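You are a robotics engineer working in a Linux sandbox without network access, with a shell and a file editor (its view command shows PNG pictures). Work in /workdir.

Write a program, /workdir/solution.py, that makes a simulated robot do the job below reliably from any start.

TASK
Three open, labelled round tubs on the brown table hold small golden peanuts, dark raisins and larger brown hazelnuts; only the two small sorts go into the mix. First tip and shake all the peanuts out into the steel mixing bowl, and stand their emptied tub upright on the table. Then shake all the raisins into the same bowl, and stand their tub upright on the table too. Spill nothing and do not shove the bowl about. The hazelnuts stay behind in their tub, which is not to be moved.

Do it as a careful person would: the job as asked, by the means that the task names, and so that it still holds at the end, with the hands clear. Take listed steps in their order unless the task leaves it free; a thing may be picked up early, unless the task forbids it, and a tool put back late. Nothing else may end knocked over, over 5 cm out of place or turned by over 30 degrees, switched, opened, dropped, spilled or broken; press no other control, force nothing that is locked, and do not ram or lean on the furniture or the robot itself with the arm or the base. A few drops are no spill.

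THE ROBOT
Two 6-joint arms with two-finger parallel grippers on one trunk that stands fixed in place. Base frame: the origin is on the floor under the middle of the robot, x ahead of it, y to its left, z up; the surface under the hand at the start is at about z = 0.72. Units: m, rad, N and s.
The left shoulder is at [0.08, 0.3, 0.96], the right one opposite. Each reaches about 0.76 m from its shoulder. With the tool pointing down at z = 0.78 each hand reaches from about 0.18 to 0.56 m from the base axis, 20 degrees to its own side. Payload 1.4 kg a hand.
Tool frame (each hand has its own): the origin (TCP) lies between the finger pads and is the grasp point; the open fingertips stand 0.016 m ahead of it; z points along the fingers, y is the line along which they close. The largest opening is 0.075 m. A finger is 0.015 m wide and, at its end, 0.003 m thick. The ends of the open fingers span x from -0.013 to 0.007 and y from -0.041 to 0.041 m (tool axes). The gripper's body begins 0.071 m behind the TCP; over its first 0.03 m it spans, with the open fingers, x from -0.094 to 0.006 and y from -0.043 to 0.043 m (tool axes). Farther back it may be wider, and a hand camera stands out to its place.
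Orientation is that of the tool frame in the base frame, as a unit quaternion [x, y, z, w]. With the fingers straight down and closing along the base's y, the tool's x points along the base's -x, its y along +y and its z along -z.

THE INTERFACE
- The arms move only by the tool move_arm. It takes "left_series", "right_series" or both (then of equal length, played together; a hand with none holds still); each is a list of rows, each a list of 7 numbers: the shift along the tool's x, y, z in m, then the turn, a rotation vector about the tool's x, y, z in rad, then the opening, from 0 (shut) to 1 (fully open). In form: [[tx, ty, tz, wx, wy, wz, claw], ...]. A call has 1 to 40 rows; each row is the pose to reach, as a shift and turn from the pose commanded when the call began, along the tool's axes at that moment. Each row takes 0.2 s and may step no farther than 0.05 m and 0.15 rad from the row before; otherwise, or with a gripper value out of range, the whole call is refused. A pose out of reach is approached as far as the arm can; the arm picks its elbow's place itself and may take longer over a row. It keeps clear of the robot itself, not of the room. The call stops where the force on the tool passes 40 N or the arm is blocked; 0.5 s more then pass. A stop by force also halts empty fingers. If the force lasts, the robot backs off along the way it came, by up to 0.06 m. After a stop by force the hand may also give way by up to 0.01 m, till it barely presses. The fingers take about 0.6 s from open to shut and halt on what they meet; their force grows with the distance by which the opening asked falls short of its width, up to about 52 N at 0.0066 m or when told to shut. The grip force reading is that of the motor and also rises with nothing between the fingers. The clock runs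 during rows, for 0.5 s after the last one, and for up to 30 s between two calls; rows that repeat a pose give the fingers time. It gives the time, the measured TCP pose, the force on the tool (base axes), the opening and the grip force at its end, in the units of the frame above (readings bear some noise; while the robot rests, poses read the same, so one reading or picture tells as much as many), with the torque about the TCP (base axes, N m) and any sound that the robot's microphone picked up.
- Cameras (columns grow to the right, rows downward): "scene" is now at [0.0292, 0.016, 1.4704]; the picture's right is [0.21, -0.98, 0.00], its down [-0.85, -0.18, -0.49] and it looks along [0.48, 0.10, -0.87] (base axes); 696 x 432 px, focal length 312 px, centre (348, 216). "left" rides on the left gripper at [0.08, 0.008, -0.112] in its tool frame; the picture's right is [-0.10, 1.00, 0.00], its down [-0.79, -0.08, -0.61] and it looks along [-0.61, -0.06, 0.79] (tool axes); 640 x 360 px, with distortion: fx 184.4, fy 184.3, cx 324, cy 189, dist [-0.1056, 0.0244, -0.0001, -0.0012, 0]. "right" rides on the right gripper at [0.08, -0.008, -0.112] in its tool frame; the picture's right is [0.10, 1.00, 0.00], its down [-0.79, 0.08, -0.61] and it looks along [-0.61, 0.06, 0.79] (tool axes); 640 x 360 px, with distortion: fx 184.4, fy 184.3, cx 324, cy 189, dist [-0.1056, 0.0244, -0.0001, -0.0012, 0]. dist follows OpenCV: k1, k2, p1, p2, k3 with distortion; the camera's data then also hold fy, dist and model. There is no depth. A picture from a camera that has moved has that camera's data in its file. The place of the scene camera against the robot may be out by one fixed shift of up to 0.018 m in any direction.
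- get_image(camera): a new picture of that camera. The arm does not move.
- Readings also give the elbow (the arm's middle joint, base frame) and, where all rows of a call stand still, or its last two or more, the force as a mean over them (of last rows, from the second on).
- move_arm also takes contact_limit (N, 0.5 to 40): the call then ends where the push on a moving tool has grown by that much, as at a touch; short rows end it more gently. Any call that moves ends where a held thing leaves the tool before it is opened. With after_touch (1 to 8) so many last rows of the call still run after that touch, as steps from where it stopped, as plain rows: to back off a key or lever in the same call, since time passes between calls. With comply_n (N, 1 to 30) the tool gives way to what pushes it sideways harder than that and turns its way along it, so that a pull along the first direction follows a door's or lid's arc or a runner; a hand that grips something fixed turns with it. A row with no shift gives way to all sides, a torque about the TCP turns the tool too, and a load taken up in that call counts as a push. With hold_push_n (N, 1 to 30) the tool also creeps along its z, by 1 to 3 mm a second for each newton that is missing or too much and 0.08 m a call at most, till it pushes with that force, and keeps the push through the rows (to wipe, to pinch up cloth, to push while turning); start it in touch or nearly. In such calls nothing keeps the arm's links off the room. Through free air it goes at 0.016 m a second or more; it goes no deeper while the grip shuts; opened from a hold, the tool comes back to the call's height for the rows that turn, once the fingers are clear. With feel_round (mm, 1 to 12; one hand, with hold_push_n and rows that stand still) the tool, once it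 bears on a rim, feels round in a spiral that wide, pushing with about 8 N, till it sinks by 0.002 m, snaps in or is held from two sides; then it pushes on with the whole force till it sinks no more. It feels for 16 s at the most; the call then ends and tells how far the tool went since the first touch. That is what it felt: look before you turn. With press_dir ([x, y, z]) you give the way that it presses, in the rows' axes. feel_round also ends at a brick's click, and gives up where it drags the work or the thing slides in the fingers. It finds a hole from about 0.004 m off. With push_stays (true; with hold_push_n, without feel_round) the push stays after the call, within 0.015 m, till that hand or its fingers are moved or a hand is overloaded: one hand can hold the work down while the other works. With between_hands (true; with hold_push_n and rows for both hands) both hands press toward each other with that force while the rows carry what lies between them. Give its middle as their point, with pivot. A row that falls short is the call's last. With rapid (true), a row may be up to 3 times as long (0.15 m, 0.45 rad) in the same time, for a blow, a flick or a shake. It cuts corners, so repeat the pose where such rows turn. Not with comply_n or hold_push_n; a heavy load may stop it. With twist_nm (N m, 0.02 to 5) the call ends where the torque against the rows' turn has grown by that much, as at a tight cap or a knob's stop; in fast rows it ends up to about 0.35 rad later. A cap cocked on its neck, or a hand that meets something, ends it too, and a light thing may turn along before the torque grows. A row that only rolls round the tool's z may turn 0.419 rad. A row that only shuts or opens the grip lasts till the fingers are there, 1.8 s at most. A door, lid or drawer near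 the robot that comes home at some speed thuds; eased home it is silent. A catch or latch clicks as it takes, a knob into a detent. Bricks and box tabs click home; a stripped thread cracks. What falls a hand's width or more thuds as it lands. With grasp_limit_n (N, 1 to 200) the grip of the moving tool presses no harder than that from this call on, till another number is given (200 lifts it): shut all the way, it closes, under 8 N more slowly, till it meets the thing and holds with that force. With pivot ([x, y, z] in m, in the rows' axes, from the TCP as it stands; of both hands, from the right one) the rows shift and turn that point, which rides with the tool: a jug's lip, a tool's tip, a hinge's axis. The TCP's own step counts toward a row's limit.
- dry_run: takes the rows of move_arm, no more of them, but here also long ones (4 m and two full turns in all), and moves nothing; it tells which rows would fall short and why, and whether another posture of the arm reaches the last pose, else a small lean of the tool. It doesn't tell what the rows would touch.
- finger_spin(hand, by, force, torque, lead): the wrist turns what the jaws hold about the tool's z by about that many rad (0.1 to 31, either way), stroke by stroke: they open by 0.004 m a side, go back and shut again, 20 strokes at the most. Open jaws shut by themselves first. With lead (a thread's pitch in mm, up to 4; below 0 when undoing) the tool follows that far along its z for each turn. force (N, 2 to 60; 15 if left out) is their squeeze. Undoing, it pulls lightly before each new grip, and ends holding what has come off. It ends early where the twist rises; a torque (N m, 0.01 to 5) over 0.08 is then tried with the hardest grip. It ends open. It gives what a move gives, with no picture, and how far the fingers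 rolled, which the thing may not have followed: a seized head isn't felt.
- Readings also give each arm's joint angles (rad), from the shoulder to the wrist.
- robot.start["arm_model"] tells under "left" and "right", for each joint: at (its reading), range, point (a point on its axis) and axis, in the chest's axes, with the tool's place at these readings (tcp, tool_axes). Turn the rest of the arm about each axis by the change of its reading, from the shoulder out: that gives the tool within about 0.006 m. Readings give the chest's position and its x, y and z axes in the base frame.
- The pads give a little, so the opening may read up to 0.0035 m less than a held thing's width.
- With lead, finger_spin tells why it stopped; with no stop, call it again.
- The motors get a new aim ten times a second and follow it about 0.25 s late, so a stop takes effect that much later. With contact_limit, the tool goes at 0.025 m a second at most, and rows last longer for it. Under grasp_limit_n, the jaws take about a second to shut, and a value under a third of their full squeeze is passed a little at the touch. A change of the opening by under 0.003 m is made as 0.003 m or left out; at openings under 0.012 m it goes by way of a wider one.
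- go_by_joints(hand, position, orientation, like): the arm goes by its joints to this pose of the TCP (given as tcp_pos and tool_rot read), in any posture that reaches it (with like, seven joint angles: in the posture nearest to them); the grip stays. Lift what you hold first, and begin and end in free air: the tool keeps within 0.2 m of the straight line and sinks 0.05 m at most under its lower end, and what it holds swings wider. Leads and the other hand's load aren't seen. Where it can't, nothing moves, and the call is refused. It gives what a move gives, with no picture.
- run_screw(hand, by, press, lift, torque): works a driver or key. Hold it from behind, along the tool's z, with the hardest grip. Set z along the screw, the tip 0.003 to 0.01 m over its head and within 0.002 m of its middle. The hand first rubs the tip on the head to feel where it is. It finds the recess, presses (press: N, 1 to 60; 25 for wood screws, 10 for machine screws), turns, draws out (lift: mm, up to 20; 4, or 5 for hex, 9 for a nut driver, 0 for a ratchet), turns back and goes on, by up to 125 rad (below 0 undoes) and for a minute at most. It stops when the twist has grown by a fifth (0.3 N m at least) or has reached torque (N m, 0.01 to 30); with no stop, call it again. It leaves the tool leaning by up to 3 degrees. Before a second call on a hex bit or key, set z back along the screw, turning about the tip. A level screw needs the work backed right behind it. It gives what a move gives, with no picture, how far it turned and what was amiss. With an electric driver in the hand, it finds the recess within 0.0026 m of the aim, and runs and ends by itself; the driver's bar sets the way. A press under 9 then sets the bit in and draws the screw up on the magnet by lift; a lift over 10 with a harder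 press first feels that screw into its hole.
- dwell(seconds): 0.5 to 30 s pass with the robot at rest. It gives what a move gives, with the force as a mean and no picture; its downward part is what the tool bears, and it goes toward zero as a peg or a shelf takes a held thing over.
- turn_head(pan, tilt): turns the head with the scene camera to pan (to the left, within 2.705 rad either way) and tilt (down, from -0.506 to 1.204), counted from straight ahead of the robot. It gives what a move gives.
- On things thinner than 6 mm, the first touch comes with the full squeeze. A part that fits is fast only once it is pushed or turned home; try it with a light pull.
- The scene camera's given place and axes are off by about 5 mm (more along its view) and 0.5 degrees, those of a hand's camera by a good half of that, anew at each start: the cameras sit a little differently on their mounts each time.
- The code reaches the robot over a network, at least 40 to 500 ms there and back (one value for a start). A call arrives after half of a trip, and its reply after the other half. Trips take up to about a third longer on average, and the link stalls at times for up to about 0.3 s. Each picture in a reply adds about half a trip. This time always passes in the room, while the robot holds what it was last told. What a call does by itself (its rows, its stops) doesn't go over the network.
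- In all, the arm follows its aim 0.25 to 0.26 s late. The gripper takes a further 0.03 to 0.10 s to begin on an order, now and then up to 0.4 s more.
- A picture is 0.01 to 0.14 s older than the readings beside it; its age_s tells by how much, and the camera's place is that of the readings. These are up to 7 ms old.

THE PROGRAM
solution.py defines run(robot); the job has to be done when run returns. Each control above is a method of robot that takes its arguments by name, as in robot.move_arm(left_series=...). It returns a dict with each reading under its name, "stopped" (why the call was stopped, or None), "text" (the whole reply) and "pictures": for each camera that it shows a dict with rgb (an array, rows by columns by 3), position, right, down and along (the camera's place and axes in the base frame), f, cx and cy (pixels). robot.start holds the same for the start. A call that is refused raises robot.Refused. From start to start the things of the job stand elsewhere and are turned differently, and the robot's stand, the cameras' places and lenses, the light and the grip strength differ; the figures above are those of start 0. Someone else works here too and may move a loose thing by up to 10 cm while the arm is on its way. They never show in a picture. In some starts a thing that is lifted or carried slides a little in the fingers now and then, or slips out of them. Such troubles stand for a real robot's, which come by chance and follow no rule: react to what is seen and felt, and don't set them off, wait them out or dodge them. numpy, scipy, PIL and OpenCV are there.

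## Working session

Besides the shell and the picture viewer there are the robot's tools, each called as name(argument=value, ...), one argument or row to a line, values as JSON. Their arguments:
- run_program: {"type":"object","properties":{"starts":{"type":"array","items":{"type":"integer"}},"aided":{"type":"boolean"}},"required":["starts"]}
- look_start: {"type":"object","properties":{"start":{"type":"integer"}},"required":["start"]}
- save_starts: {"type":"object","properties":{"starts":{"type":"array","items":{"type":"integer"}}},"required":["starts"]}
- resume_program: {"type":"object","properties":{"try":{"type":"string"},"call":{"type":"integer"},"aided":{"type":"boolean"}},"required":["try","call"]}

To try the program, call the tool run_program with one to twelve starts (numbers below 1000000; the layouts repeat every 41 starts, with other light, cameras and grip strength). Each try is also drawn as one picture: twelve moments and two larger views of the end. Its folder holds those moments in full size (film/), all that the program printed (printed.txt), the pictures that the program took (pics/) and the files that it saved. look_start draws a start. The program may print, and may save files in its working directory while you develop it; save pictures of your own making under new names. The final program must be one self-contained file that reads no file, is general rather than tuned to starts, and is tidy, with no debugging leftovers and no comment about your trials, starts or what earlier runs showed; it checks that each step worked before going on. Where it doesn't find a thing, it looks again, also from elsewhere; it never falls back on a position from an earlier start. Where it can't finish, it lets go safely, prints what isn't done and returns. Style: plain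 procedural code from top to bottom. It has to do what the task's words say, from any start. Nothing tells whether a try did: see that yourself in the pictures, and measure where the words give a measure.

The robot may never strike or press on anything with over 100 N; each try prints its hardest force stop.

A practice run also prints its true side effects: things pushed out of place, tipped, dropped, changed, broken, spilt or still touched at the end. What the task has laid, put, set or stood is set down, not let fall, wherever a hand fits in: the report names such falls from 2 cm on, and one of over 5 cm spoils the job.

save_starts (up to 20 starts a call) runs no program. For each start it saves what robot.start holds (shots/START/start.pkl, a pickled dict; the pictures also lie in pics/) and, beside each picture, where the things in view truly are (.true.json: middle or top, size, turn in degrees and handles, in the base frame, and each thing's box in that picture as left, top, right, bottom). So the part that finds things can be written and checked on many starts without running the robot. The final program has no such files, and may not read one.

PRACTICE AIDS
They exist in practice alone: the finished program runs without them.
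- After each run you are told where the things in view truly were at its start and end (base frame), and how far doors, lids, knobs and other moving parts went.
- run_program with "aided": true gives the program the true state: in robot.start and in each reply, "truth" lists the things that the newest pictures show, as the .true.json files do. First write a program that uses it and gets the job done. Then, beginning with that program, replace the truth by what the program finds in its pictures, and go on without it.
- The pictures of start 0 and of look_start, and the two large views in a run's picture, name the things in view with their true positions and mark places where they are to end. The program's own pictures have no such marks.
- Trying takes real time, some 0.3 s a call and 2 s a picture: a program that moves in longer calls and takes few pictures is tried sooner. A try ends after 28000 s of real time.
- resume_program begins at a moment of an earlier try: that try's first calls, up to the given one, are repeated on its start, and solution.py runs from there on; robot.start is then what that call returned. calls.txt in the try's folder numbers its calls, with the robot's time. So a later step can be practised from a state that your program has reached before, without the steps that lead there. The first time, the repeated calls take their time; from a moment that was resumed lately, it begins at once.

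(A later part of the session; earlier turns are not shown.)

View /workdir/dev/m0.png

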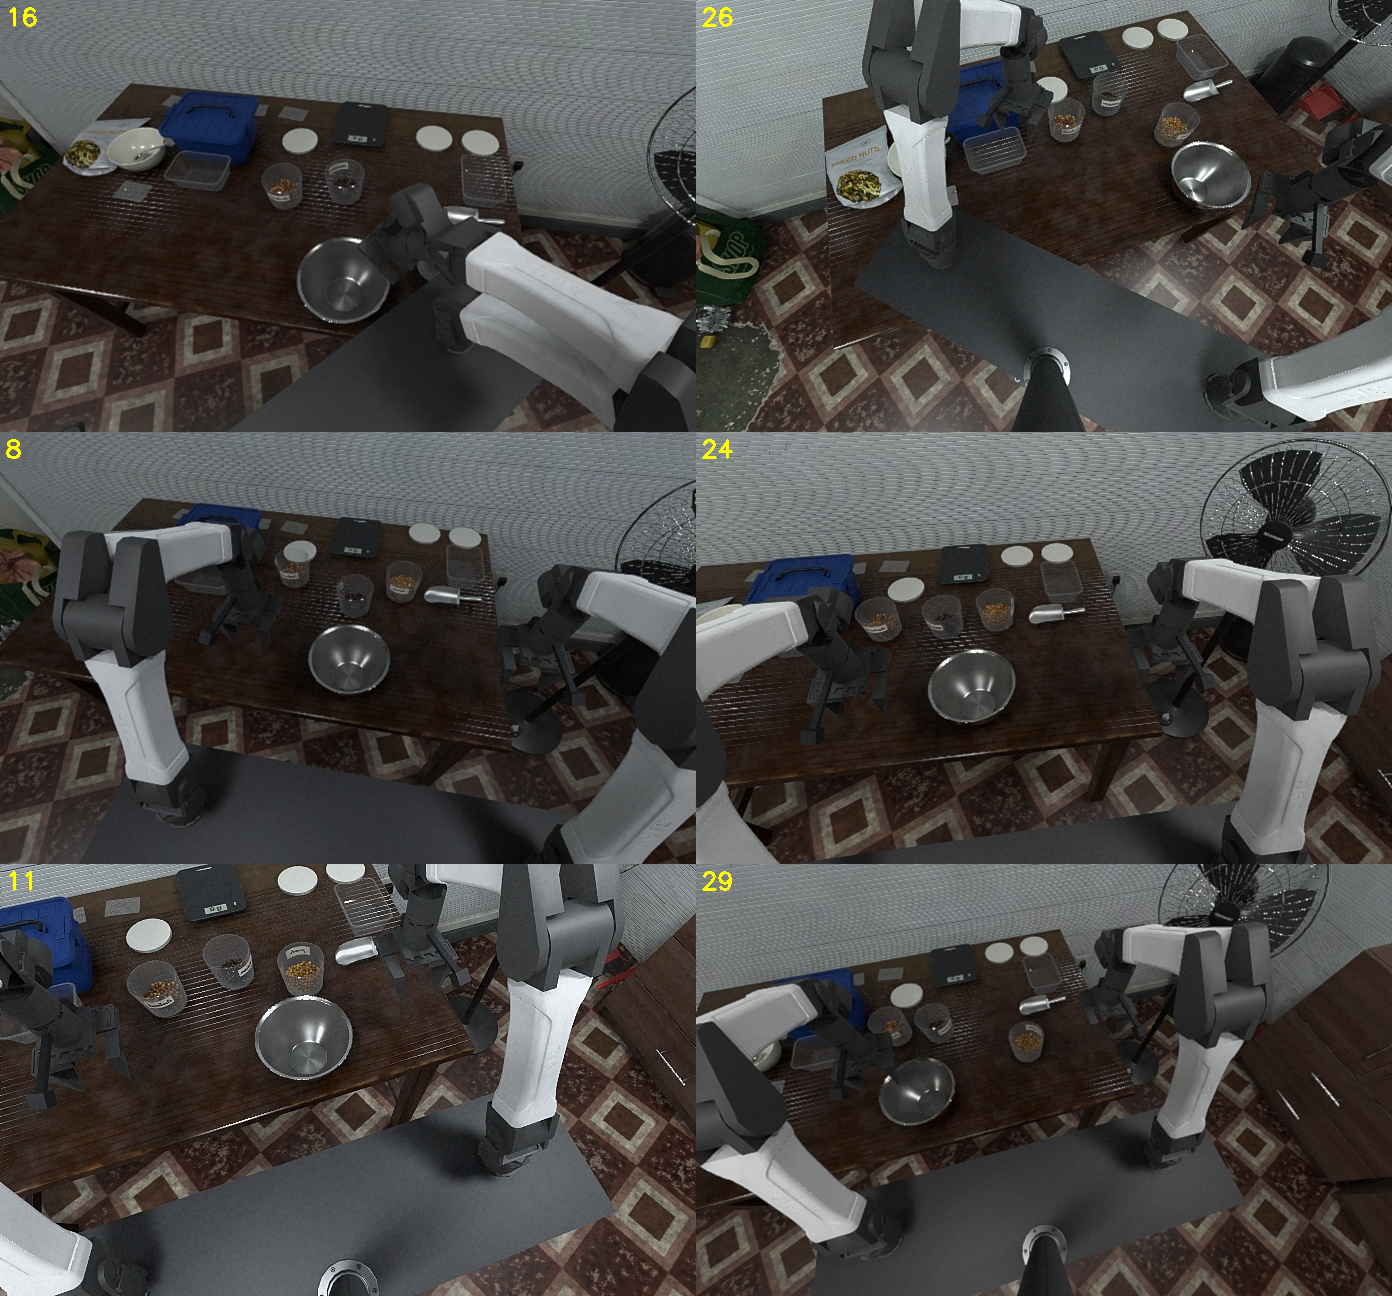

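View /workdir/dev/m1.png

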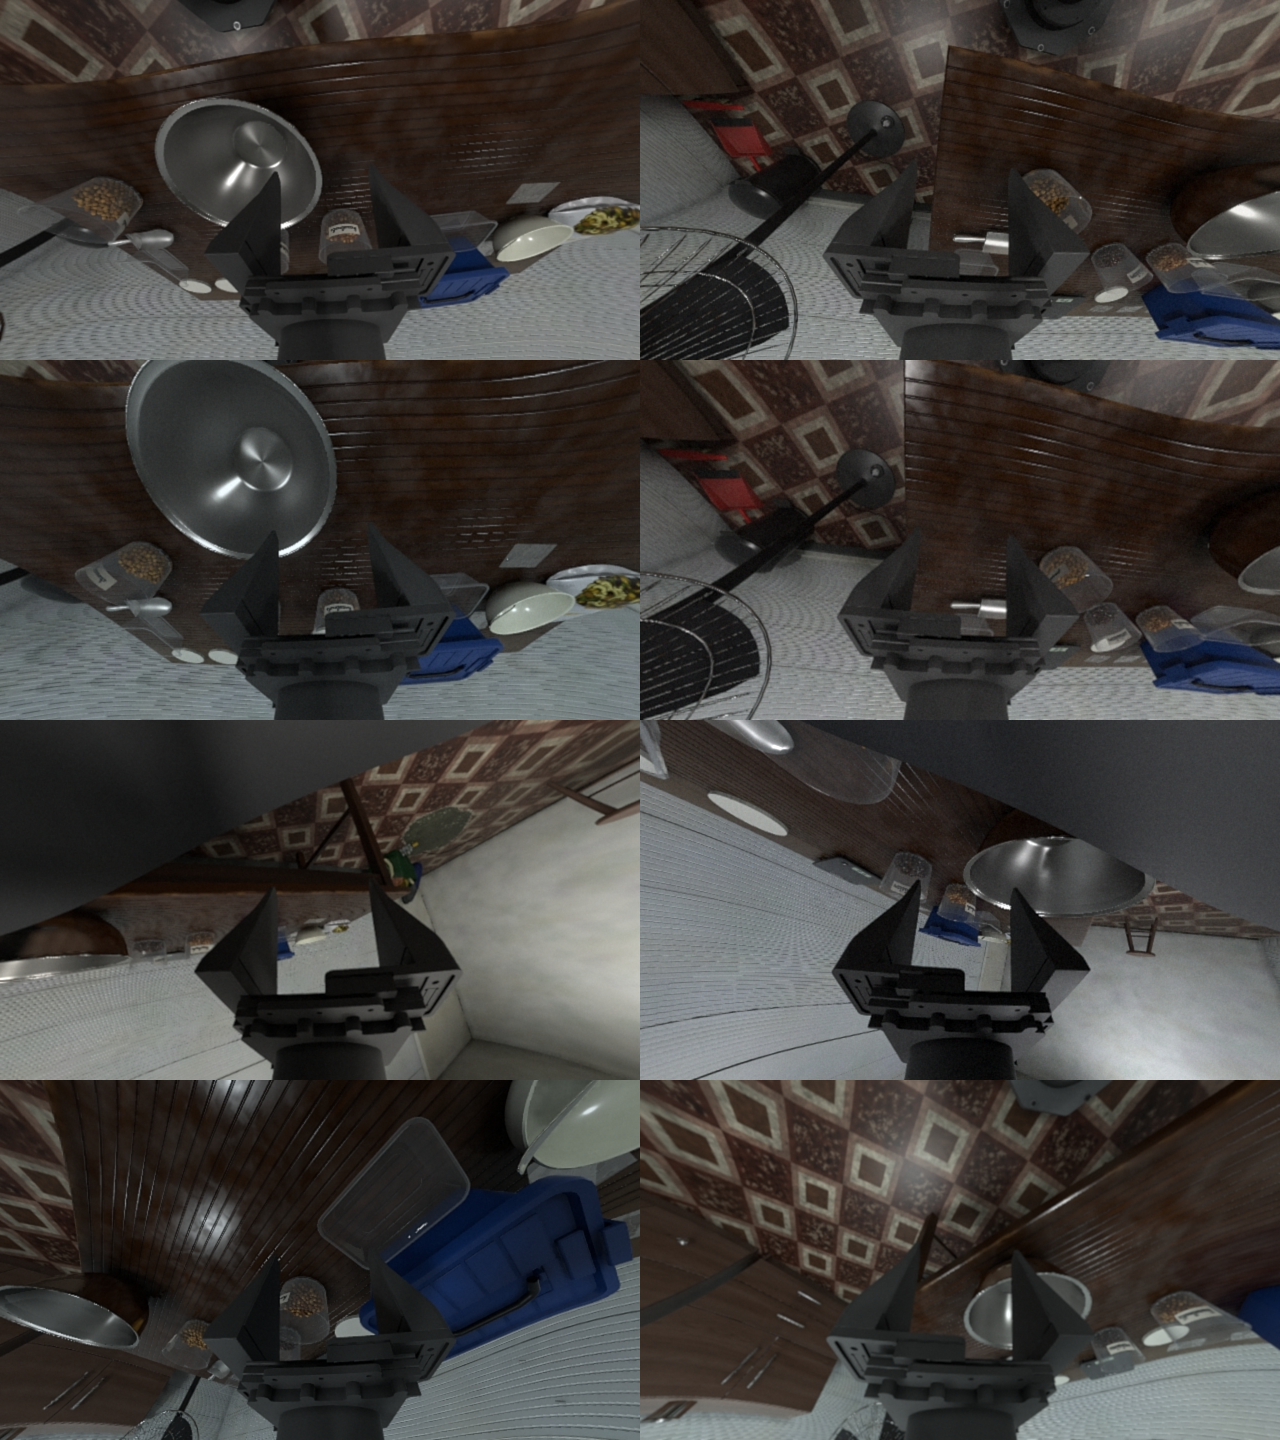

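```bash
cd /workdir; cat > dev/kin0.py <<'E'
import pickle,numpy as np
from scipy.spatial.transform import Rotation as Rot
def fk_model(m,q):
    R=np.eye(3);p=np.zeros(3);pts=[];axs=[]
    for a,pt,ax,qi in zip(m['at'],m['point'],m['axis'],q):
        pt=np.array(pt);ax=np.array(ax)
        pts.append(R@pt+p);axs.append(R@ax)
        if not ax.any(): continue
        r=Rot.from_rotvec(ax/np.linalg.norm(ax)*(qi-a)).as_matrix()
        p=p+R@(pt-r@pt);R=R@r
    return R@np.array(m['tcp'])+p,R@np.array(m['tool_axes']).T,pts,axs
np.set_printoptions(precision=4,suppress=True)
for s in (0,16,24):
    d=pickle.load(open(f'shots/{s}/start.pkl','rb'))
    for h in ('left','right'):
        m=d['arm_model'][h]
        p,R,pts,axs=fk_model(m,[0,0,0,np.pi/2,0,np.pi/2,0])
        print(s,h,p,R.ravel()); print(np.hstack([pts,axs]))
E
python3 dev/kin0.py
```

```text
0 left [0.5654 0.3    0.28  ] [-0.0001 -0.0001  1.     -0.0001  1.      0.0001 -1.     -0.0001 -0.0001]
[[ 0.06    0.3    -0.0409  0.      0.     -1.    ]
 [ 0.08    0.3     0.     -0.      1.      0.    ]
 [ 0.08    0.3     0.      0.      0.      0.    ]
 [ 0.08    0.3     0.264  -0.      1.      0.    ]
 [ 0.325   0.3     0.324  -0.      1.     -0.    ]
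 [ 0.3991  0.3     0.3635  0.0001  0.      1.    ]
 [ 0.4343  0.3     0.324  -1.     -0.0001  0.0001]]
0 right [ 0.5654 -0.3     0.28  ] [-0.0001  0.0002  1.      0.      1.     -0.0002 -1.      0.     -0.0001]
[[ 0.06   -0.3    -0.0409  0.      0.      1.    ]
 [ 0.08   -0.2999  0.      0.      1.      0.    ]
 [ 0.08   -0.2999  0.      0.      0.      0.    ]
 [ 0.08   -0.3     0.264   0.      1.      0.    ]
 [ 0.3251 -0.3     0.324   0.      1.      0.    ]
 [ 0.399  -0.3     0.3635 -0.0001  0.     -1.    ]
 [ 0.4344 -0.3     0.3239  1.     -0.0002 -0.0001]]
16 left [0.5653 0.3    0.28  ] [ 0.     -0.      1.      0.0001  1.     -0.     -1.      0.0001  0.    ]
[[ 0.06    0.3    -0.0409  0.      0.     -1.    ]
 [ 0.08    0.3     0.     -0.      1.      0.    ]
 [ 0.08    0.3     0.      0.      0.      0.    ]
 [ 0.08    0.3     0.264  -0.      1.     -0.    ]
 [ 0.325   0.2999  0.324  -0.      1.      0.    ]
 [ 0.399   0.3     0.3636 -0.     -0.0001  1.    ]
 [ 0.4343  0.3     0.324  -1.      0.     -0.    ]]
16 right [ 0.5653 -0.3     0.2799] [-0.0001  0.0001  1.      0.      1.     -0.0001 -1.     -0.0001 -0.0001]
[[ 0.06   -0.3    -0.0409  0.      0.      1.    ]
 [ 0.08   -0.3     0.      0.      1.      0.    ]
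 [ 0.08   -0.3     0.      0.      0.      0.    ]
 [ 0.08   -0.3     0.264   0.      1.      0.    ]
 [ 0.325  -0.2999  0.324   0.      1.      0.    ]
 [ 0.399  -0.3     0.3634 -0.0001  0.     -1.    ]
 [ 0.4343 -0.3     0.3239  1.     -0.0001 -0.0001]]
24 left [0.5653 0.2999 0.28  ] [ 0.      0.0001  1.      0.0001  1.     -0.0001 -1.      0.0001  0.0001]
[[ 0.06    0.3    -0.0409  0.      0.     -1.    ]
 [ 0.08    0.3     0.      0.      1.      0.    ]
 [ 0.08    0.3     0.      0.      0.      0.    ]
 [ 0.08    0.3     0.264   0.      1.      0.    ]
 [ 0.325   0.2999  0.324   0.      1.      0.    ]
 [ 0.399   0.3     0.3635 -0.     -0.      1.    ]
 [ 0.4343  0.3     0.324  -1.      0.0001 -0.0001]]
24 right [ 0.5653 -0.3     0.28  ] [ 0.0001 -0.      1.      0.      1.      0.     -1.      0.     -0.    ]
[[ 0.06   -0.3    -0.0409  0.      0.      1.    ]
 [ 0.08   -0.2999  0.      0.0001  1.      0.    ]
 [ 0.08   -0.2999  0.      0.      0.      0.    ]
 [ 0.08   -0.3     0.264   0.0001  1.     -0.    ]
 [ 0.325  -0.3     0.324   0.0001  1.     -0.    ]
 [ 0.399  -0.3     0.3635 -0.      0.     -1.    ]
 [ 0.4343 -0.3     0.3239  1.      0.     -0.    ]]
```

```bash
cd /workdir; cat > dev/kin.py <<'E'
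import numpy as np,json,pickle
from scipy.spatial.transform import Rotation as Rot
SIDE={'left':1,'right':-1}
L1,L2,BEND=0.264,np.hypot(.245,.06),np.arctan2(.06,.245)
def ik(hand,p,R):
    """returns q (..,6) in plain sign (yaw,q2,q3,q4,q5',roll), margin"""
    s=SIDE[hand]
    x,z=R[...,0],R[...,2]
    W=p-0.1663*z-0.044*x
    dx,dy=W[...,0]-.06,W[...,1]-.3*s
    yaw=np.arctan2(dy,dx);c,sn=np.cos(yaw),np.sin(yaw)
    ze=z[...,0]*c+z[...,1]*sn; zn=-z[...,0]*sn+z[...,1]*c
    phi=np.arctan2(-z[...,2],ze)
    phi=np.where(phi<-2.0,phi+2*np.pi,phi)
    q5=np.arcsin(np.clip(zn,-1,1))
    u=np.stack([np.sin(phi)*c,np.sin(phi)*sn,np.cos(phi)],-1)
    roll=np.arctan2((x*np.cross(z,-u)).sum(-1),(x*-u).sum(-1))
    r=np.hypot(dx,dy)-.02-.074*np.cos(phi);h=W[...,2]-.96+.074*np.sin(phi)
    d=np.hypot(r,h)
    a=np.arccos(np.clip((L1**2+d*d-L2**2)/(2*L1*d),-1,1))
    b=np.arccos(np.clip((L1**2+L2**2-d*d)/(2*L1*L2),-1,1))
    q2=np.pi/2-np.arctan2(h,r)-a
    q3=np.pi-b+BEND
    q4=phi-(q2+q3-np.pi/2)
    q=np.stack([yaw,q2,q3,q4,q5,roll],-1)
    lo=np.array([-2.5,-1.535,.035,-1.535,-1.535,-2.059]);hi=np.array([2.5,2.059,3.054,1.535,1.535,2.059])
    m=np.minimum(q-lo,hi-q).min(-1)
    m=np.minimum(m,(L1+L2-d)*10)
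    return q,m
def truth(s):
    th={}
    for c in ('scene','left','right'):
        for t in json.load(open(f'/workdir/shots/{s}/pics/000_{c}.true.json'))['things']:
            th[t['name']]=t
    return {k:np.array(th[n]['centre'][:2]) for k,n in (('bowl','steel mixing bowl'),('peanuts','tub of peanuts'),('raisins','tub of raisins'),('hazelnuts','tub of hazelnuts'))}
def Rz(a):
    a=np.asarray(a,float);return Rot.from_rotvec(np.stack([0*a,0*a,a],-1).reshape(-1,3)).as_matrix().reshape(a.shape+(3,3))
def Ry(a):
    a=np.asarray(a,float);return Rot.from_rotvec(np.stack([0*a,a,0*a],-1).reshape(-1,3)).as_matrix().reshape(a.shape+(3,3))
if __name__=='__main__':
    np.set_printoptions(precision=3,suppress=True,linewidth=200)
    d=pickle.load(open('shots/16/start.pkl','rb'))
    for h in SIDE:
        print(ik(h,np.array(d[h+'_tcp_pos']),Rot.from_quat(d[h+'_tool_rot']).as_matrix()),d[h+'_joint angles'])
    # max tilt reachable for each (theta, side, beta) with pour azimuth free
    D=np.pi/180
    for hand,bowl in (('right',(0.44,0.19)),('left',(0.44,0.19)),('right',(0.41,-0.05)),('left',(0.41,-0.05))):
      print(hand,bowl)
      for side in (1,-1):
        for th in (0,15,30,45,55,65):
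            # tub frame: tool heading +x, grasp on wall at y=side*r
            G=Ry(np.pi-th*D);g=np.array([0,side*.051,-.015])
            row=[]
            for beta in range(0,360,30):  # lip azimuth in tub frame
                psi=np.arange(0,360,5)*D
                tau=np.arange(0,165,5)*D
                Rt=Rz(psi)[:,None]@Ry(tau)[None]@Rz(-beta*D)
                lip=np.array([np.cos(beta*D),np.sin(beta*D),0])*.053
                zl=.82+.025+.088*np.maximum(np.cos(tau),0)
                lp=np.zeros((len(psi),len(tau),3));lp[...,:2]=np.array(bowl)-0.02*np.stack([np.cos(psi),np.sin(psi)],-1)[:,None];lp[...,2]=zl
                p=lp+Rt@(g-lip);R=Rt@G
                q,m=ik(hand,p,R)
                ok=(m>0.08)
                ok[:,1:]&=np.abs(np.diff(q,axis=1)).max(-1)<.4
                n=np.cumprod(ok,1).sum(1)
                row.append(f'{(n.max()-1)*5:4d}@{int(psi[n.argmax()]/D+.5):3d}')
            print(f'side {side:2d} th {th:2d}',' '.join(row))
E
python3 dev/kin.py
```

```text
(array([ 0.006, -0.905,  2.861,  0.503, -0.005,  0.29 ]), np.float64(0.1926026023502252)) [-0.003, -0.904, 0.0, 2.861, 0.504, 1.569, -0.288]
(array([ 0.007, -0.903,  2.859,  0.497, -0.018, -0.285]), np.float64(0.1945857474614736)) [0.009, -0.904, 0.0, 2.859, 0.497, 1.59, -0.284]
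right (0.44, 0.19)
side  1 th  0   -5@  0   -5@  0   -5@  0   -5@  0   -5@  0   -5@  0   -5@  0   -5@  0   -5@  0   -5@  0   -5@  0   -5@  0
side  1 th 15   -5@  0   -5@  0   -5@  0   -5@  0   -5@  0   -5@  0   -5@  0   -5@  0   -5@  0   -5@  0   -5@  0   -5@  0
side  1 th 30    5@ 55    0@ 65   -5@  0   -5@  0   -5@  0   -5@  0   -5@  0   -5@  0   -5@  0    5@  5    5@ 15    5@ 30
side  1 th 45   20@ 55   25@ 95  110@130  105@150   -5@  0   -5@  0   -5@  0   65@305   85@310  100@320   20@  0   20@ 30
side  1 th 55   30@ 60   85@135  120@120  110@155   95@150   60@210   55@250   60@270   75@290  105@310   45@335   30@ 25
side  1 th 65   40@ 65  140@140  130@115  110@145   85@135   65@170   50@215   55@250   70@275  110@300  120@330   40@ 20
side -1 th  0   -5@  0   -5@  0   -5@  0   -5@  0   -5@  0   -5@  0   -5@  0   -5@  0   -5@  0   -5@  0   -5@  0   -5@  0
side -1 th 15   -5@  0   -5@  0   -5@  0   -5@  0   -5@  0   -5@  0   -5@  0   -5@  0   -5@  0   -5@  0   -5@  0   -5@  0
side -1 th 30    5@ 15    5@ 30    5@ 50    5@ 85   -5@  0   -5@  0   -5@  0   -5@  0   -5@  0   -5@  0   -5@  0    0@  0
side -1 th 45   20@ 15   20@ 50   20@ 70  100@135   85@155   65@160   -5@  0   -5@  0   -5@  0  105@305  110@325   25@  0
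side -1 th 55   30@ 20   30@ 55   45@115  105@140   75@135   60@180   55@205   60@250   90@315  110@305  115@330   80@330
side -1 th 65   40@ 20   40@ 65  120@130  110@150   70@145   55@205   50@230   60@290   80@325  110@275  130@350  140@325
left (0.44, 0.19)
side  1 th  0   80@ 85   80@ 85   85@110   85@110   85@130   85@215   85@200   85@220   85@105   75@245   60@250   75@245
side  1 th 15   90@ 80   95@ 80   90@ 75   85@ 95   80@100   75@105   75@115   75@155   80@190   90@215   95@225   95@240
side  1 th 30  100@ 75  110@ 75  100@ 65   85@ 80   70@ 85   65@ 95   60@110   65@125   75@160   90@235  100@225  110@240
side  1 th 45   95@ 65  120@ 65  110@ 55   85@ 60   60@ 70   50@ 90   45@110   50@130   65@150   90@250  110@245  125@245
side  1 th 55   95@ 55  135@ 70  115@ 45   85@ 50   55@ 60   40@ 85   35@110   45@150   60@160   90@265  120@265  130@245
side  1 th 65  100@ 50  145@ 70  130@ 55   85@ 40   40@ 50   30@ 80   25@110   30@135   50@165   90@275  125@265  145@250
side -1 th  0   85@240   75@ 85   55@ 75   70@ 80   85@225   85@100   85@105   85@110   85@195   85@205   85@215   85@240
side -1 th 15   95@245   95@ 85   95@100   90@100   80@ 95   75@100   75@180   75@195   80@220   85@225   90@225   95@235
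side -1 th 30   95@255  110@ 85  100@ 75   90@ 80   75@ 85   65@ 95   60@110   65@220   70@135   85@240  100@240  110@240
side -1 th 45   95@265  120@ 70  110@ 65   90@ 65   65@ 70   50@ 85   45@110   50@210   60@145   85@260  110@255  125@245
side -1 th 55   95@270  135@ 80  120@ 60   90@ 55   60@140   45@170   35@105   40@210   55@265   85@275  120@265  135@255
side -1 th 65   95@280  145@ 70  130@ 55   90@ 40   50@125   30@ 80   25@105   30@215   40@155   85@285  130@275  145@250
right (0.41, -0.05)
side  1 th  0   80@135   80@135   85@160   85@180   85@270   85@255   85@270   80@290   55@305   15@ 50   15@ 60   40@110
side  1 th 15   95@135   95@130   90@125   85@145   80@150   75@155   75@215   75@245   85@265   90@280   90@295   80@305
side  1 th 30   95@125  110@130  100@115   85@130   75@135   65@145   65@170   65@195   75@235   90@270  100@280  105@300
side  1 th 45   90@115  120@120  110@105   85@110   65@120   50@140   50@160   55@185   65@215   90@290  110@300  120@300
side  1 th 55   90@110  135@120  120@110   85@100   55@110   40@135   40@160   45@185   60@210   90@300  120@320  135@300
side  1 th 65   95@105  145@120  130@105   85@ 90   45@105   30@130   30@160   35@190   50@210   90@240  130@325  140@300
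side -1 th  0   80@290   40@320   15@  0   15@ 15   65@130   80@140   85@155   85@160   85@160   85@250   85@260   80@280
side -1 th 15   95@295   75@125   90@130   90@150   85@150   75@150   75@160   75@165   80@260   85@265   95@285   95@285
side -1 th 30   95@305  105@125  100@125   90@130   75@135   65@145   65@250   65@255   75@290   85@285  100@290  110@295
side -1 th 45   90@315  120@125  110@115   90@115   65@120   55@200   50@230   50@180   65@305   85@305  110@305  120@295
side -1 th 55   95@320  135@130  120@110   90@100   60@140   45@190   40@225   40@180   55@300   85@320  120@320  135@310
side -1 th 65   95@325  140@120  130@105   90@ 90   50@145   35@190   30@220   30@185   45@310   85@335  125@320  145@310
left (0.41, -0.05)
side  1 th  0   80@ 55   65@ 50   -5@  0    0@290   10@195   80@205   70@220   10@240   10@285   10@320   10@  0   25@ 30
side  1 th 15   70@ 45   95@ 50   95@ 65   90@ 65   -5@  0   -5@  0   75@195   70@205   75@215   65@230   15@255   15@290
side  1 th 30   55@ 35  110@ 45  100@ 45   90@ 45   75@ 50   70@ 65   65@135   70@160   80@185   95@205  100@220   30@260
side  1 th 45   70@ 35  120@ 40  110@ 30   90@ 30   65@ 35   55@ 55   55@ 90   60@125   70@160   95@200  110@225  100@230
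side  1 th 55   70@ 30  130@ 35  120@ 25   90@ 20   60@ 30   45@ 50   45@ 85   50@115   65@150   95@210  120@240  125@230
side  1 th 65   75@ 20  140@ 35  130@ 20   90@  5   50@ 25   35@ 45   35@ 85   40@110   55@140  100@235  130@250  145@225
side -1 th  0   80@210   25@240   10@270   10@295   10@320   10@  0   70@ 50   80@ 60   10@ 75    0@320   -5@  0   65@220
side -1 th 15   70@225   15@280   15@  0   65@ 40   75@ 45   70@ 50   75@ 75   -5@  0   -5@  0   90@205   95@205   95@210
side -1 th 30   55@235   30@  0  100@ 40   95@ 45   80@ 55   70@ 80   65@ 90   70@175   75@175   90@205  100@205  110@215
side -1 th 45   70@235  100@ 40  110@ 30   95@ 30   70@ 40   60@130   55@155   55@155   65@120   90@225  110@225  120@220
side -1 th 55   70@240  125@ 40  120@ 25   95@ 20   65@ 75   50@115   45@145   45@120   60@210   90@235  120@240  130@220
side -1 th 65   75@245  145@ 45  130@ 20  100@ 15   55@ 60   40@110   35@140   35@115   50@215   90@250  130@250  140@225
```

```bash
cd /workdir; cat > dev/lib.py <<'E'
import numpy as np,time,pickle
from scipy.spatial.transform import Rotation as Rot, Slerp
D=np.pi/180
np.set_printoptions(precision=4,suppress=True,linewidth=200)
def Rz(a): return Rot.from_rotvec([0,0,a]).as_matrix()
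def Ry(a): return Rot.from_rotvec([0,a,0]).as_matrix()
def Rx(a): return Rot.from_rotvec([a,0,0]).as_matrix()
S={}
def init(robot):
    S['r']=robot;S['last']=robot.start;S['log']=[]
    for h in ('left','right'):
        S[h]=meas(h);S[h+'claw']=1.0
def meas(h):
    r=S['last'];return np.array(r[h+'_tcp_pos']),Rot.from_quat(r[h+'_tool_rot']).as_matrix()
def note(h,r,tag=''):
    S['last']=r;p,R=meas(h)
    print(tag,'t',r['t'],'stop',r['stopped'],'dp',p-S[h][0],'dR',Rot.from_matrix(R@S[h][1].T).as_rotvec()/D,'F',r[h+'_ft_force'],'gap',r[h+'_finger_gap'],r[h+'_gripper_force'],'q',r[h+'_joint angles'],list(r.get('pictures',{})),'wall',round(time.time()%10000,1))
    S['log'].append((tag,r))
def rows(h,poses,claw=None,tag='',**kw):
    if claw is not None:S[h+'claw']=claw
    for i in range(0,len(poses),40):
        p0,R0=S[h];part=poses[i:i+40]
        rr=[[*map(float,R0.T@(p-p0)),*map(float,Rot.from_matrix(R0.T@R).as_rotvec()),S[h+'claw']] for p,R in part]
        r=S['r'].move_arm(**{h+'_series':rr},**kw);S[h]=part[-1];note(h,r,tag)
        if r['stopped']:print(r['text']);S[h]=meas(h);break
    return r
def interp(a,b,step=.03,turn=.1):
    w=Rot.from_matrix(a[1].T@b[1]).as_rotvec()
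    n=int(max(np.linalg.norm(b[0]-a[0])/step,np.linalg.norm(w)/turn))+1
    return [(a[0]+(b[0]-a[0])*k/n,a[1]@Rot.from_rotvec(w*k/n).as_matrix()) for k in range(1,n+1)]
def line(h,p,R,claw=None,step=.03,turn=.1,tag='',**kw):
    return rows(h,interp(S[h],(np.array(p,float),R),step,turn),claw,tag,**kw)
def joints(h,p,R,tag='',**kw):
    r=S['r'].go_by_joints(hand=h,position=list(map(float,p)),orientation=Rot.from_matrix(R).as_quat().tolist(),**kw)
    S[h]=(np.array(p,float),R);note(h,r,tag);return r
def pic(c,tag=''):
    r=S['r'].get_image(camera=c);S['log'].append((tag+'_'+c,r));return r
def thing(r,name):
    for t in r.get('truth',[]):
        if t['name']==name:return t
def save():
    pickle.dump(S['log'],open('log.pkl','wb'))
E
cat > dev/e1.py <<'E'
def run(robot):
    init(robot)
    print(robot.start.keys()); print(robot.start.get('truth'))
    pe=np.array(thing(robot.start,'tub of peanuts')['centre']);bo=np.array(thing(robot.start,'steel mixing bowl')['centre'])
    r=robot.turn_head(pan=0.0,tilt=0.9);print(r['text'],r.keys())
    h='right'
    r=line(h,[.42,-.25,1.0],Ry(135*D),tag='up');print(r['text'],r.keys())
    r=joints(h,[.40,0.0,1.15],Rz(80*D)@Ry(110*D)@Rz(-80*D),tag='show');print(r['text'])
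    pic('scene','a');pic('left','a')
    line(h,[.40,0.0,1.15],Rz(80*D)@Ry(110*D),tag='show');pic('scene','b')
    th=55*D;head=15*D
    G=Ry(np.pi-th);g=np.array([0,-.050,-.022])
    c=np.array([pe[0],pe[1],.808])
    Rt=Rz(head)
    p=c+Rt@g;R=Rt@G
    joints(h,p+[-.03,0,.14],R,tag='pre')
    line(h,p+[-.0,0,.06],R,claw=.5,tag='pre2');pic('right','pre');pic('scene','pre')
    line(h,p+[0,0,.004],R,step=.012,tag='in');pic('right','in');pic('scene','in')
    r=rows(h,[S[h]]*2,claw=0,tag='shut');print(r['text']);pic('right','shut');r=pic('scene','shut');print(thing(r,'tub of peanuts'))
    line(h,p+[0,0,.14],R,step=.02,tag='lift');pic('right','lift');r=pic('scene','lift');print(thing(r,'tub of peanuts'))
    beta=45*D;psi=120*D
    lip=np.array([np.cos(beta),np.sin(beta),0])*.053
    def pose(tau):
        Rt=Rz(psi)@Ry(tau)@Rz(-beta)
        lp=np.array([bo[0]-.02*np.cos(psi),bo[1]-.02*np.sin(psi),.845+.088*max(np.cos(tau),0)])
        return lp+Rt@(g-lip),Rt@G
    line(h,*pose(0),tag='over');pic('scene','over')
    t0=0
    for t in (60,80,90,100,110,120,130):
        rows(h,[pose(x*D) for x in np.arange(t0+5,t+1,5)],tag=f'tau{t}');t0=t
        pic('right',f'tau{t}');r=pic('scene',f'tau{t}');print(thing(r,'tub of peanuts'))
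    save()
E
cat dev/lib.py dev/e1.py > solution.py
```

```text
(no output)
```

run_program(
  starts=[11],
  aided=true,
)

```text
start 11: the program ran to its end; ended at 48 s after 43 calls; force stops 0; side effects: peanut tub tipped; peanut tub is still touched; picture: runs/003_start11/film.png
truly, at the start (base frame, m): tub of peanuts middle [0.619, -0.113, 0.764], turned 86.0 degrees; steel mixing bowl middle [0.412, -0.062, 0.77], turned -60.0 degrees; brown table top [0.728, 0.28, 0.72], turned -90.0 degrees; tub of raisins middle [0.699, 0.046, 0.764], turned -43.0 degrees; flour scoop middle [0.661, -0.3, 0.736], turned -90.0 degrees; tub of hazelnuts middle [0.671, 0.22, 0.764], turned -90.0 degrees; clear tub middle [0.7, 0.489, 0.747], turned -90.0 degrees; clear tub middle [0.791, -0.33, 0.747], turned 0.0 degrees
truly, at the end (base frame, m): tub of peanuts middle [0.435, -0.085, 0.92], turned -100.0 degrees; steel mixing bowl middle [0.41, -0.062, 0.77], turned -73.0 degrees; brown table top [0.728, 0.28, 0.72], turned -90.0 degrees; tub of raisins middle [0.699, 0.046, 0.764], turned -43.0 degrees; tub of hazelnuts middle [0.671, 0.22, 0.764], turned -90.0 degrees; clear tub middle [0.7, 0.489, 0.747], turned -90.0 degrees; flour scoop middle [0.661, -0.3, 0.736], turned -90.0 degrees
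z': [0.807, 0.91]}
over t 27.6 stop None dp [-0.0026 -0.0028 -0.0096] dR [-1.2344  0.9297 -0.5536] F [1.3, 0.6, -2.4] gap 0.0078 55.7 q [0.134, 0.478, 0.0, 1.71, 0.468, 0.737, -0.942] [] wall 4289.0
tau60 t 31.4 stop None dp [-0.0047 -0.0002 -0.0102] dR [ 0.284   2.2985 -0.1341] F [1.1, 1.2, -0.6] gap 0.0078 56.1 q [0.578, 0.298, 0.0, 1.787, 0.468, 1.791, -1.138] [] wall 4295.2
{'name': 'tub of peanuts', 'centre': [0.455, -0.151, 0.9], 'size': [0.109, 0.106, 0.088], 'yaw': 176.0, 'tilt': 60, 'foot_top_z': [0.814, 0.987]}
tau80 t 34.2 stop None dp [-0.0039  0.0012 -0.0067] dR [1.3368 2.1965 0.2419] F [-1.9, -1.3, 0.0] gap 0.0074 55.8 q [0.75, 0.379, 0.0, 1.84, 0.347, 2.155, -1.197] [] wall 4299.3
{'name': 'tub of peanuts', 'centre': [0.452, -0.138, 0.9], 'size': [0.109, 0.106, 0.088], 'yaw': -159.0, 'tilt': 80, 'foot_top_z': [0.819, 0.981]}
tau90 t 36.6 stop None dp [-0.0015  0.0021 -0.0054] dR [1.748  1.5166 0.3295] F [-1.9, -4.0, 0.2] gap 0.0074 56.4 q [0.826, 0.461, 0.0, 1.855, 0.255, 2.337, -1.239] [] wall 4303.4
{'name': 'tub of peanuts', 'centre': [0.452, -0.129, 0.896], 'size': [0.109, 0.106, 0.088], 'yaw': -144.0, 'tilt': 90, 'foot_top_z': [0.821, 0.97]}
tau100 t 39.0 stop None dp [-0.0008 -0.0008 -0.0062] dR [1.0461 1.4759 0.3001] F [-1.3, -1.7, 1.5] gap 0.0074 55.8 q [0.887, 0.534, 0.0, 1.843, 0.211, 2.519, -1.302] [] wall 4307.8
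{'name': 'tub of peanuts', 'centre': [0.449, -0.121, 0.905], 'size': [0.109, 0.106, 0.088], 'yaw': -128.0, 'tilt': 101, 'foot_top_z': [0.823, 0.987]}
tau110 t 41.7 stop None dp [-0.0006 -0.0022 -0.002 ] dR [0.4848 0.8888 0.0634] F [-2.7, -6.8, 1.2] gap 0.007 55.9 q [0.941, 0.609, 0.0, 1.831, 0.136, 2.695, -1.395] [] wall 4312.6
{'name': 'tub of peanuts', 'centre': [0.445, -0.111, 0.916], 'size': [0.109, 0.106, 0.088], 'yaw': -116.0, 'tilt': 111, 'foot_top_z': [0.829, 1.002]}
tau120 t 44.1 stop None dp [ 0.0011 -0.      0.002 ] dR [1.2761 0.0505 0.3432] F [1.3, 3.7, 0.3] gap 0.007 55.8 q [0.979, 0.693, 0.0, 1.841, -0.075, 2.848, -1.578] [] wall 4316.6
{'name': 'tub of peanuts', 'centre': [0.442, -0.097, 0.923], 'size': [0.109, 0.106, 0.088], 'yaw': -107.0, 'tilt': 121, 'foot_top_z': [0.835, 1.01]}
tau130 t 46.5 stop None dp [ 0.0009 -0.0018  0.0009] dR [ 4.0575 -1.0982  0.0102] F [-3.4, 1.5, 1.0] gap 0.007 56.0 q [1.007, 0.806, 0.0, 1.901, -0.585, 2.976, -1.95] [] wall 4320.0
{'name': 'tub of peanuts', 'centre': [0.435, -0.085, 0.92], 'size': [0.109, 0.106, 0.088], 'yaw': -100.0, 'tilt': 130, 'foot_top_z': [0.834, 1.006]}
```

```bash
cd /workdir; ls runs/003_start11 runs/003_start11/pics | head -40; cut -c1-330 runs/003_start11/printed.txt | grep -v -E "^(left|right)_|^chest" | head -60
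```

```text
runs/003_start11:
calls.txt
film
film.png
log.pkl
pics
printed.txt
solution.py

runs/003_start11/pics:
000_left.json
000_left.png
000_right.json
000_right.png
000_scene.json
000_scene.png
005_scene.json
005_scene.png
006_left.json
006_left.png
008_scene.json
008_scene.png
011_right.json
011_right.png
012_scene.json
012_scene.png
014_right.json
014_right.png
015_scene.json
015_scene.png
017_right.json
017_right.png
018_scene.json
018_scene.png
020_right.json
020_right.png
021_scene.json
021_scene.png
023_scene.json
023_scene.png
dict_keys(['stopped', 'text', 't', 'left_tcp_pos', 'left_tool_rot', 'left_ft_force', 'left_ft_torque', 'left_finger_gap', 'left_gripper_force', 'left_joint angles', 'left_elbow', 'right_tcp_pos', 'right_tool_rot', 'right_ft_force', 'right_ft_torque', 'right_finger_gap', 'right_gripper_force', 'right_joint angles', 'right_elbow',
[{'name': 'tub of peanuts', 'centre': [0.619, -0.113, 0.764], 'size': [0.109, 0.106, 0.088], 'yaw': 86.0, 'tilt': 0, 'foot_top_z': [0.72, 0.808]}, {'name': 'steel mixing bowl', 'centre': [0.412, -0.062, 0.77], 'size': [0.2, 0.197, 0.1], 'yaw': -60.0, 'tilt': 0, 'foot_top_z': [0.72, 0.82]}, {'name': 'brown table', 'top': [0.728, 
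t: 1.5
head pan, tilt: [0.002, 0.899] dict_keys(['stopped', 'text', 't', 'left_tcp_pos', 'left_tool_rot', 'left_ft_force', 'left_ft_torque', 'left_finger_gap', 'left_gripper_force', 'left_joint angles', 'left_elbow', 'right_tcp_pos', 'right_tool_rot', 'right_ft_force', 'right_ft_torque', 'right_finger_gap', 'right_gripper_force', 'righ
up t 4.0 stop None dp [ 0.0006  0.0001 -0.0012] dR [0.23   0.4393 0.3434] F [5.0, -0.6, 3.4] gap 0.0749 0.2 q [0.176, -0.164, 0.0, 2.051, 0.487, 1.686, 0.124] [] wall 4266.1
t: 4.0
right joints allow a turn about the tool's z of: [1.92, -2.269]
head pan, tilt: [0.002, 0.899] dict_keys(['stopped', 'text', 't', 'left_tcp_pos', 'left_tool_rot', 'left_ft_force', 'left_ft_torque', 'left_finger_gap', 'left_gripper_force', 'left_joint angles', 'left_elbow', 'right_tcp_pos', 'right_tool_rot', 'right_ft_force', 'right_ft_torque', 'right_finger_gap', 'right_gripper_force', 'righ
show t 5.8 stop None dp [-0.0009 -0.0019 -0.0025] dR [-0.3068  0.3813 -0.2604] F [-3.6, -1.1, -4.3] gap 0.0749 0.1 q [0.522, -0.093, 0.0, 1.798, 0.387, 0.771, -1.782] [] wall 4267.1
t: 5.8
head pan, tilt: [0.002, 0.899]
show t 10.7 stop None dp [-0.0018 -0.0004  0.0001] dR [ 0.0573 -0.6101 -0.0319] F [-4.2, -0.9, -3.3] gap 0.0749 0.0 q [0.475, 0.089, 0.0, 1.47, 0.55, 0.728, -0.429] [] wall 4270.5
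pre t 12.7 stop None dp [-0.0025 -0.0008 -0.0098] dR [-0.5794  1.3281  0.2061] F [6.2, 0.6, -2.2] gap 0.0749 0.0 q [0.248, 0.538, 0.0, 1.651, 0.019, 1.559, -0.014] [] wall 4272.1
pre2 t 14.2 stop None dp [-0.0032  0.0001  0.0024] dR [-0.1486  0.4543 -0.1398] F [-3.0, 0.4, 0.5] gap 0.0378 0.0 q [0.234, 0.747, 0.0, 1.606, -0.162, 1.55, -0.014] [] wall 4273.0
in t 17.2 stop None dp [0.0018 0.0013 0.0074] dR [ 0.0526 -0.2948 -0.089 ] F [-2.0, 0.0, 2.6] gap 0.0378 0.2 q [0.236, 0.874, 0.0, 1.62, -0.316, 1.552, -0.014] [] wall 4275.7
shut t 19.8 stop None dp [0.005  0.0071 0.0122] dR [ 2.045  -1.378   0.6119] F [0.9, -0.2, 3.7] gap 0.0082 56.3 q [0.234, 0.873, 0.0, 1.62, -0.342, 1.524, 0.002] [] wall 4278.7
t: 19.8
right joints allow a turn about the tool's z of: [2.094, -2.094]
head pan, tilt: [0.002, 0.899]
{'name': 'tub of peanuts', 'centre': [0.621, -0.113, 0.767], 'size': [0.109, 0.106, 0.088], 'yaw': 91.0, 'tilt': 3, 'foot_top_z': [0.718, 0.815]}
lift t 23.3 stop None dp [-0.0088 -0.001  -0.0278] dR [-0.7796  3.6267  0.2635] F [-0.8, -0.5, -4.8] gap 0.0082 56.5 q [0.234, 0.661, 0.0, 1.496, 0.089, 1.543, -0.017] [] wall 4283.0
{'name': 'tub of peanuts', 'centre': [0.604, -0.124, 0.858], 'size': [0.109, 0.106, 0.088], 'yaw': 91.0, 'tilt': 7, 'foot_top_z': [0.807, 0.91]}
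over t 27.6 stop None dp [-0.0026 -0.0028 -0.0096] dR [-1.2344  0.9297 -0.5536] F [1.3, 0.6, -2.4] gap 0.0078 55.7 q [0.134, 0.478, 0.0, 1.71, 0.468, 0.737, -0.942] [] wall 4289.0
tau60 t 31.4 stop None dp [-0.0047 -0.0002 -0.0102] dR [ 0.284   2.2985 -0.1341] F [1.1, 1.2, -0.6] gap 0.0078 56.1 q [0.578, 0.298, 0.0, 1.787, 0.468, 1.791, -1.138] [] wall 4295.2
{'name': 'tub of peanuts', 'centre': [0.455, -0.151, 0.9], 'size': [0.109, 0.106, 0.088], 'yaw': 176.0, 'tilt': 60, 'foot_top_z': [0.814, 0.987]}
tau80 t 34.2 stop None dp [-0.0039  0.0012 -0.0067] dR [1.3368 2.1965 0.2419] F [-1.9, -1.3, 0.0] gap 0.0074 55.8 q [0.75, 0.379, 0.0, 1.84, 0.347, 2.155, -1.197] [] wall 4299.3
{'name': 'tub of peanuts', 'centre': [0.452, -0.138, 0.9], 'size': [0.109, 0.106, 0.088], 'yaw': -159.0, 'tilt': 80, 'foot_top_z': [0.819, 0.981]}
tau90 t 36.6 stop None dp [-0.0015  0.0021 -0.0054] dR [1.748  1.5166 0.3295] F [-1.9, -4.0, 0.2] gap 0.0074 56.4 q [0.826, 0.461, 0.0, 1.855, 0.255, 2.337, -1.239] [] wall 4303.4
{'name': 'tub of peanuts', 'centre': [0.452, -0.129, 0.896], 'size': [0.109, 0.106, 0.088], 'yaw': -144.0, 'tilt': 90, 'foot_top_z': [0.821, 0.97]}
tau100 t 39.0 stop None dp [-0.0008 -0.0008 -0.0062] dR [1.0461 1.4759 0.3001] F [-1.3, -1.7, 1.5] gap 0.0074 55.8 q [0.887, 0.534, 0.0, 1.843, 0.211, 2.519, -1.302] [] wall 4307.8
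{'name': 'tub of peanuts', 'centre': [0.449, -0.121, 0.905], 'size': [0.109, 0.106, 0.088], 'yaw': -128.0, 'tilt': 101, 'foot_top_z': [0.823, 0.987]}
tau110 t 41.7 stop None dp [-0.0006 -0.0022 -0.002 ] dR [0.4848 0.8888 0.0634] F [-2.7, -6.8, 1.2] gap 0.007 55.9 q [0.941, 0.609, 0.0, 1.831, 0.136, 2.695, -1.395] [] wall 4312.6
{'name': 'tub of peanuts', 'centre': [0.445, -0.111, 0.916], 'size': [0.109, 0.106, 0.088], 'yaw': -116.0, 'tilt': 111, 'foot_top_z': [0.829, 1.002]}
tau120 t 44.1 stop None dp [ 0.0011 -0.      0.002 ] dR [1.2761 0.0505 0.3432] F [1.3, 3.7, 0.3] gap 0.007 55.8 q [0.979, 0.693, 0.0, 1.841, -0.075, 2.848, -1.578] [] wall 4316.6
{'name': 'tub of peanuts', 'centre': [0.442, -0.097, 0.923], 'size': [0.109, 0.106, 0.088], 'yaw': -107.0, 'tilt': 121, 'foot_top_z': [0.835, 1.01]}
tau130 t 46.5 stop None dp [ 0.0009 -0.0018  0.0009] dR [ 4.0575 -1.0982  0.0102] F [-3.4, 1.5, 1.0] gap 0.007 56.0 q [1.007, 0.806, 0.0, 1.901, -0.585, 2.976, -1.95] [] wall 4320.0
{'name': 'tub of peanuts', 'centre': [0.435, -0.085, 0.92], 'size': [0.109, 0.106, 0.088], 'yaw': -100.0, 'tilt': 130, 'foot_top_z': [0.834, 1.006]}
```

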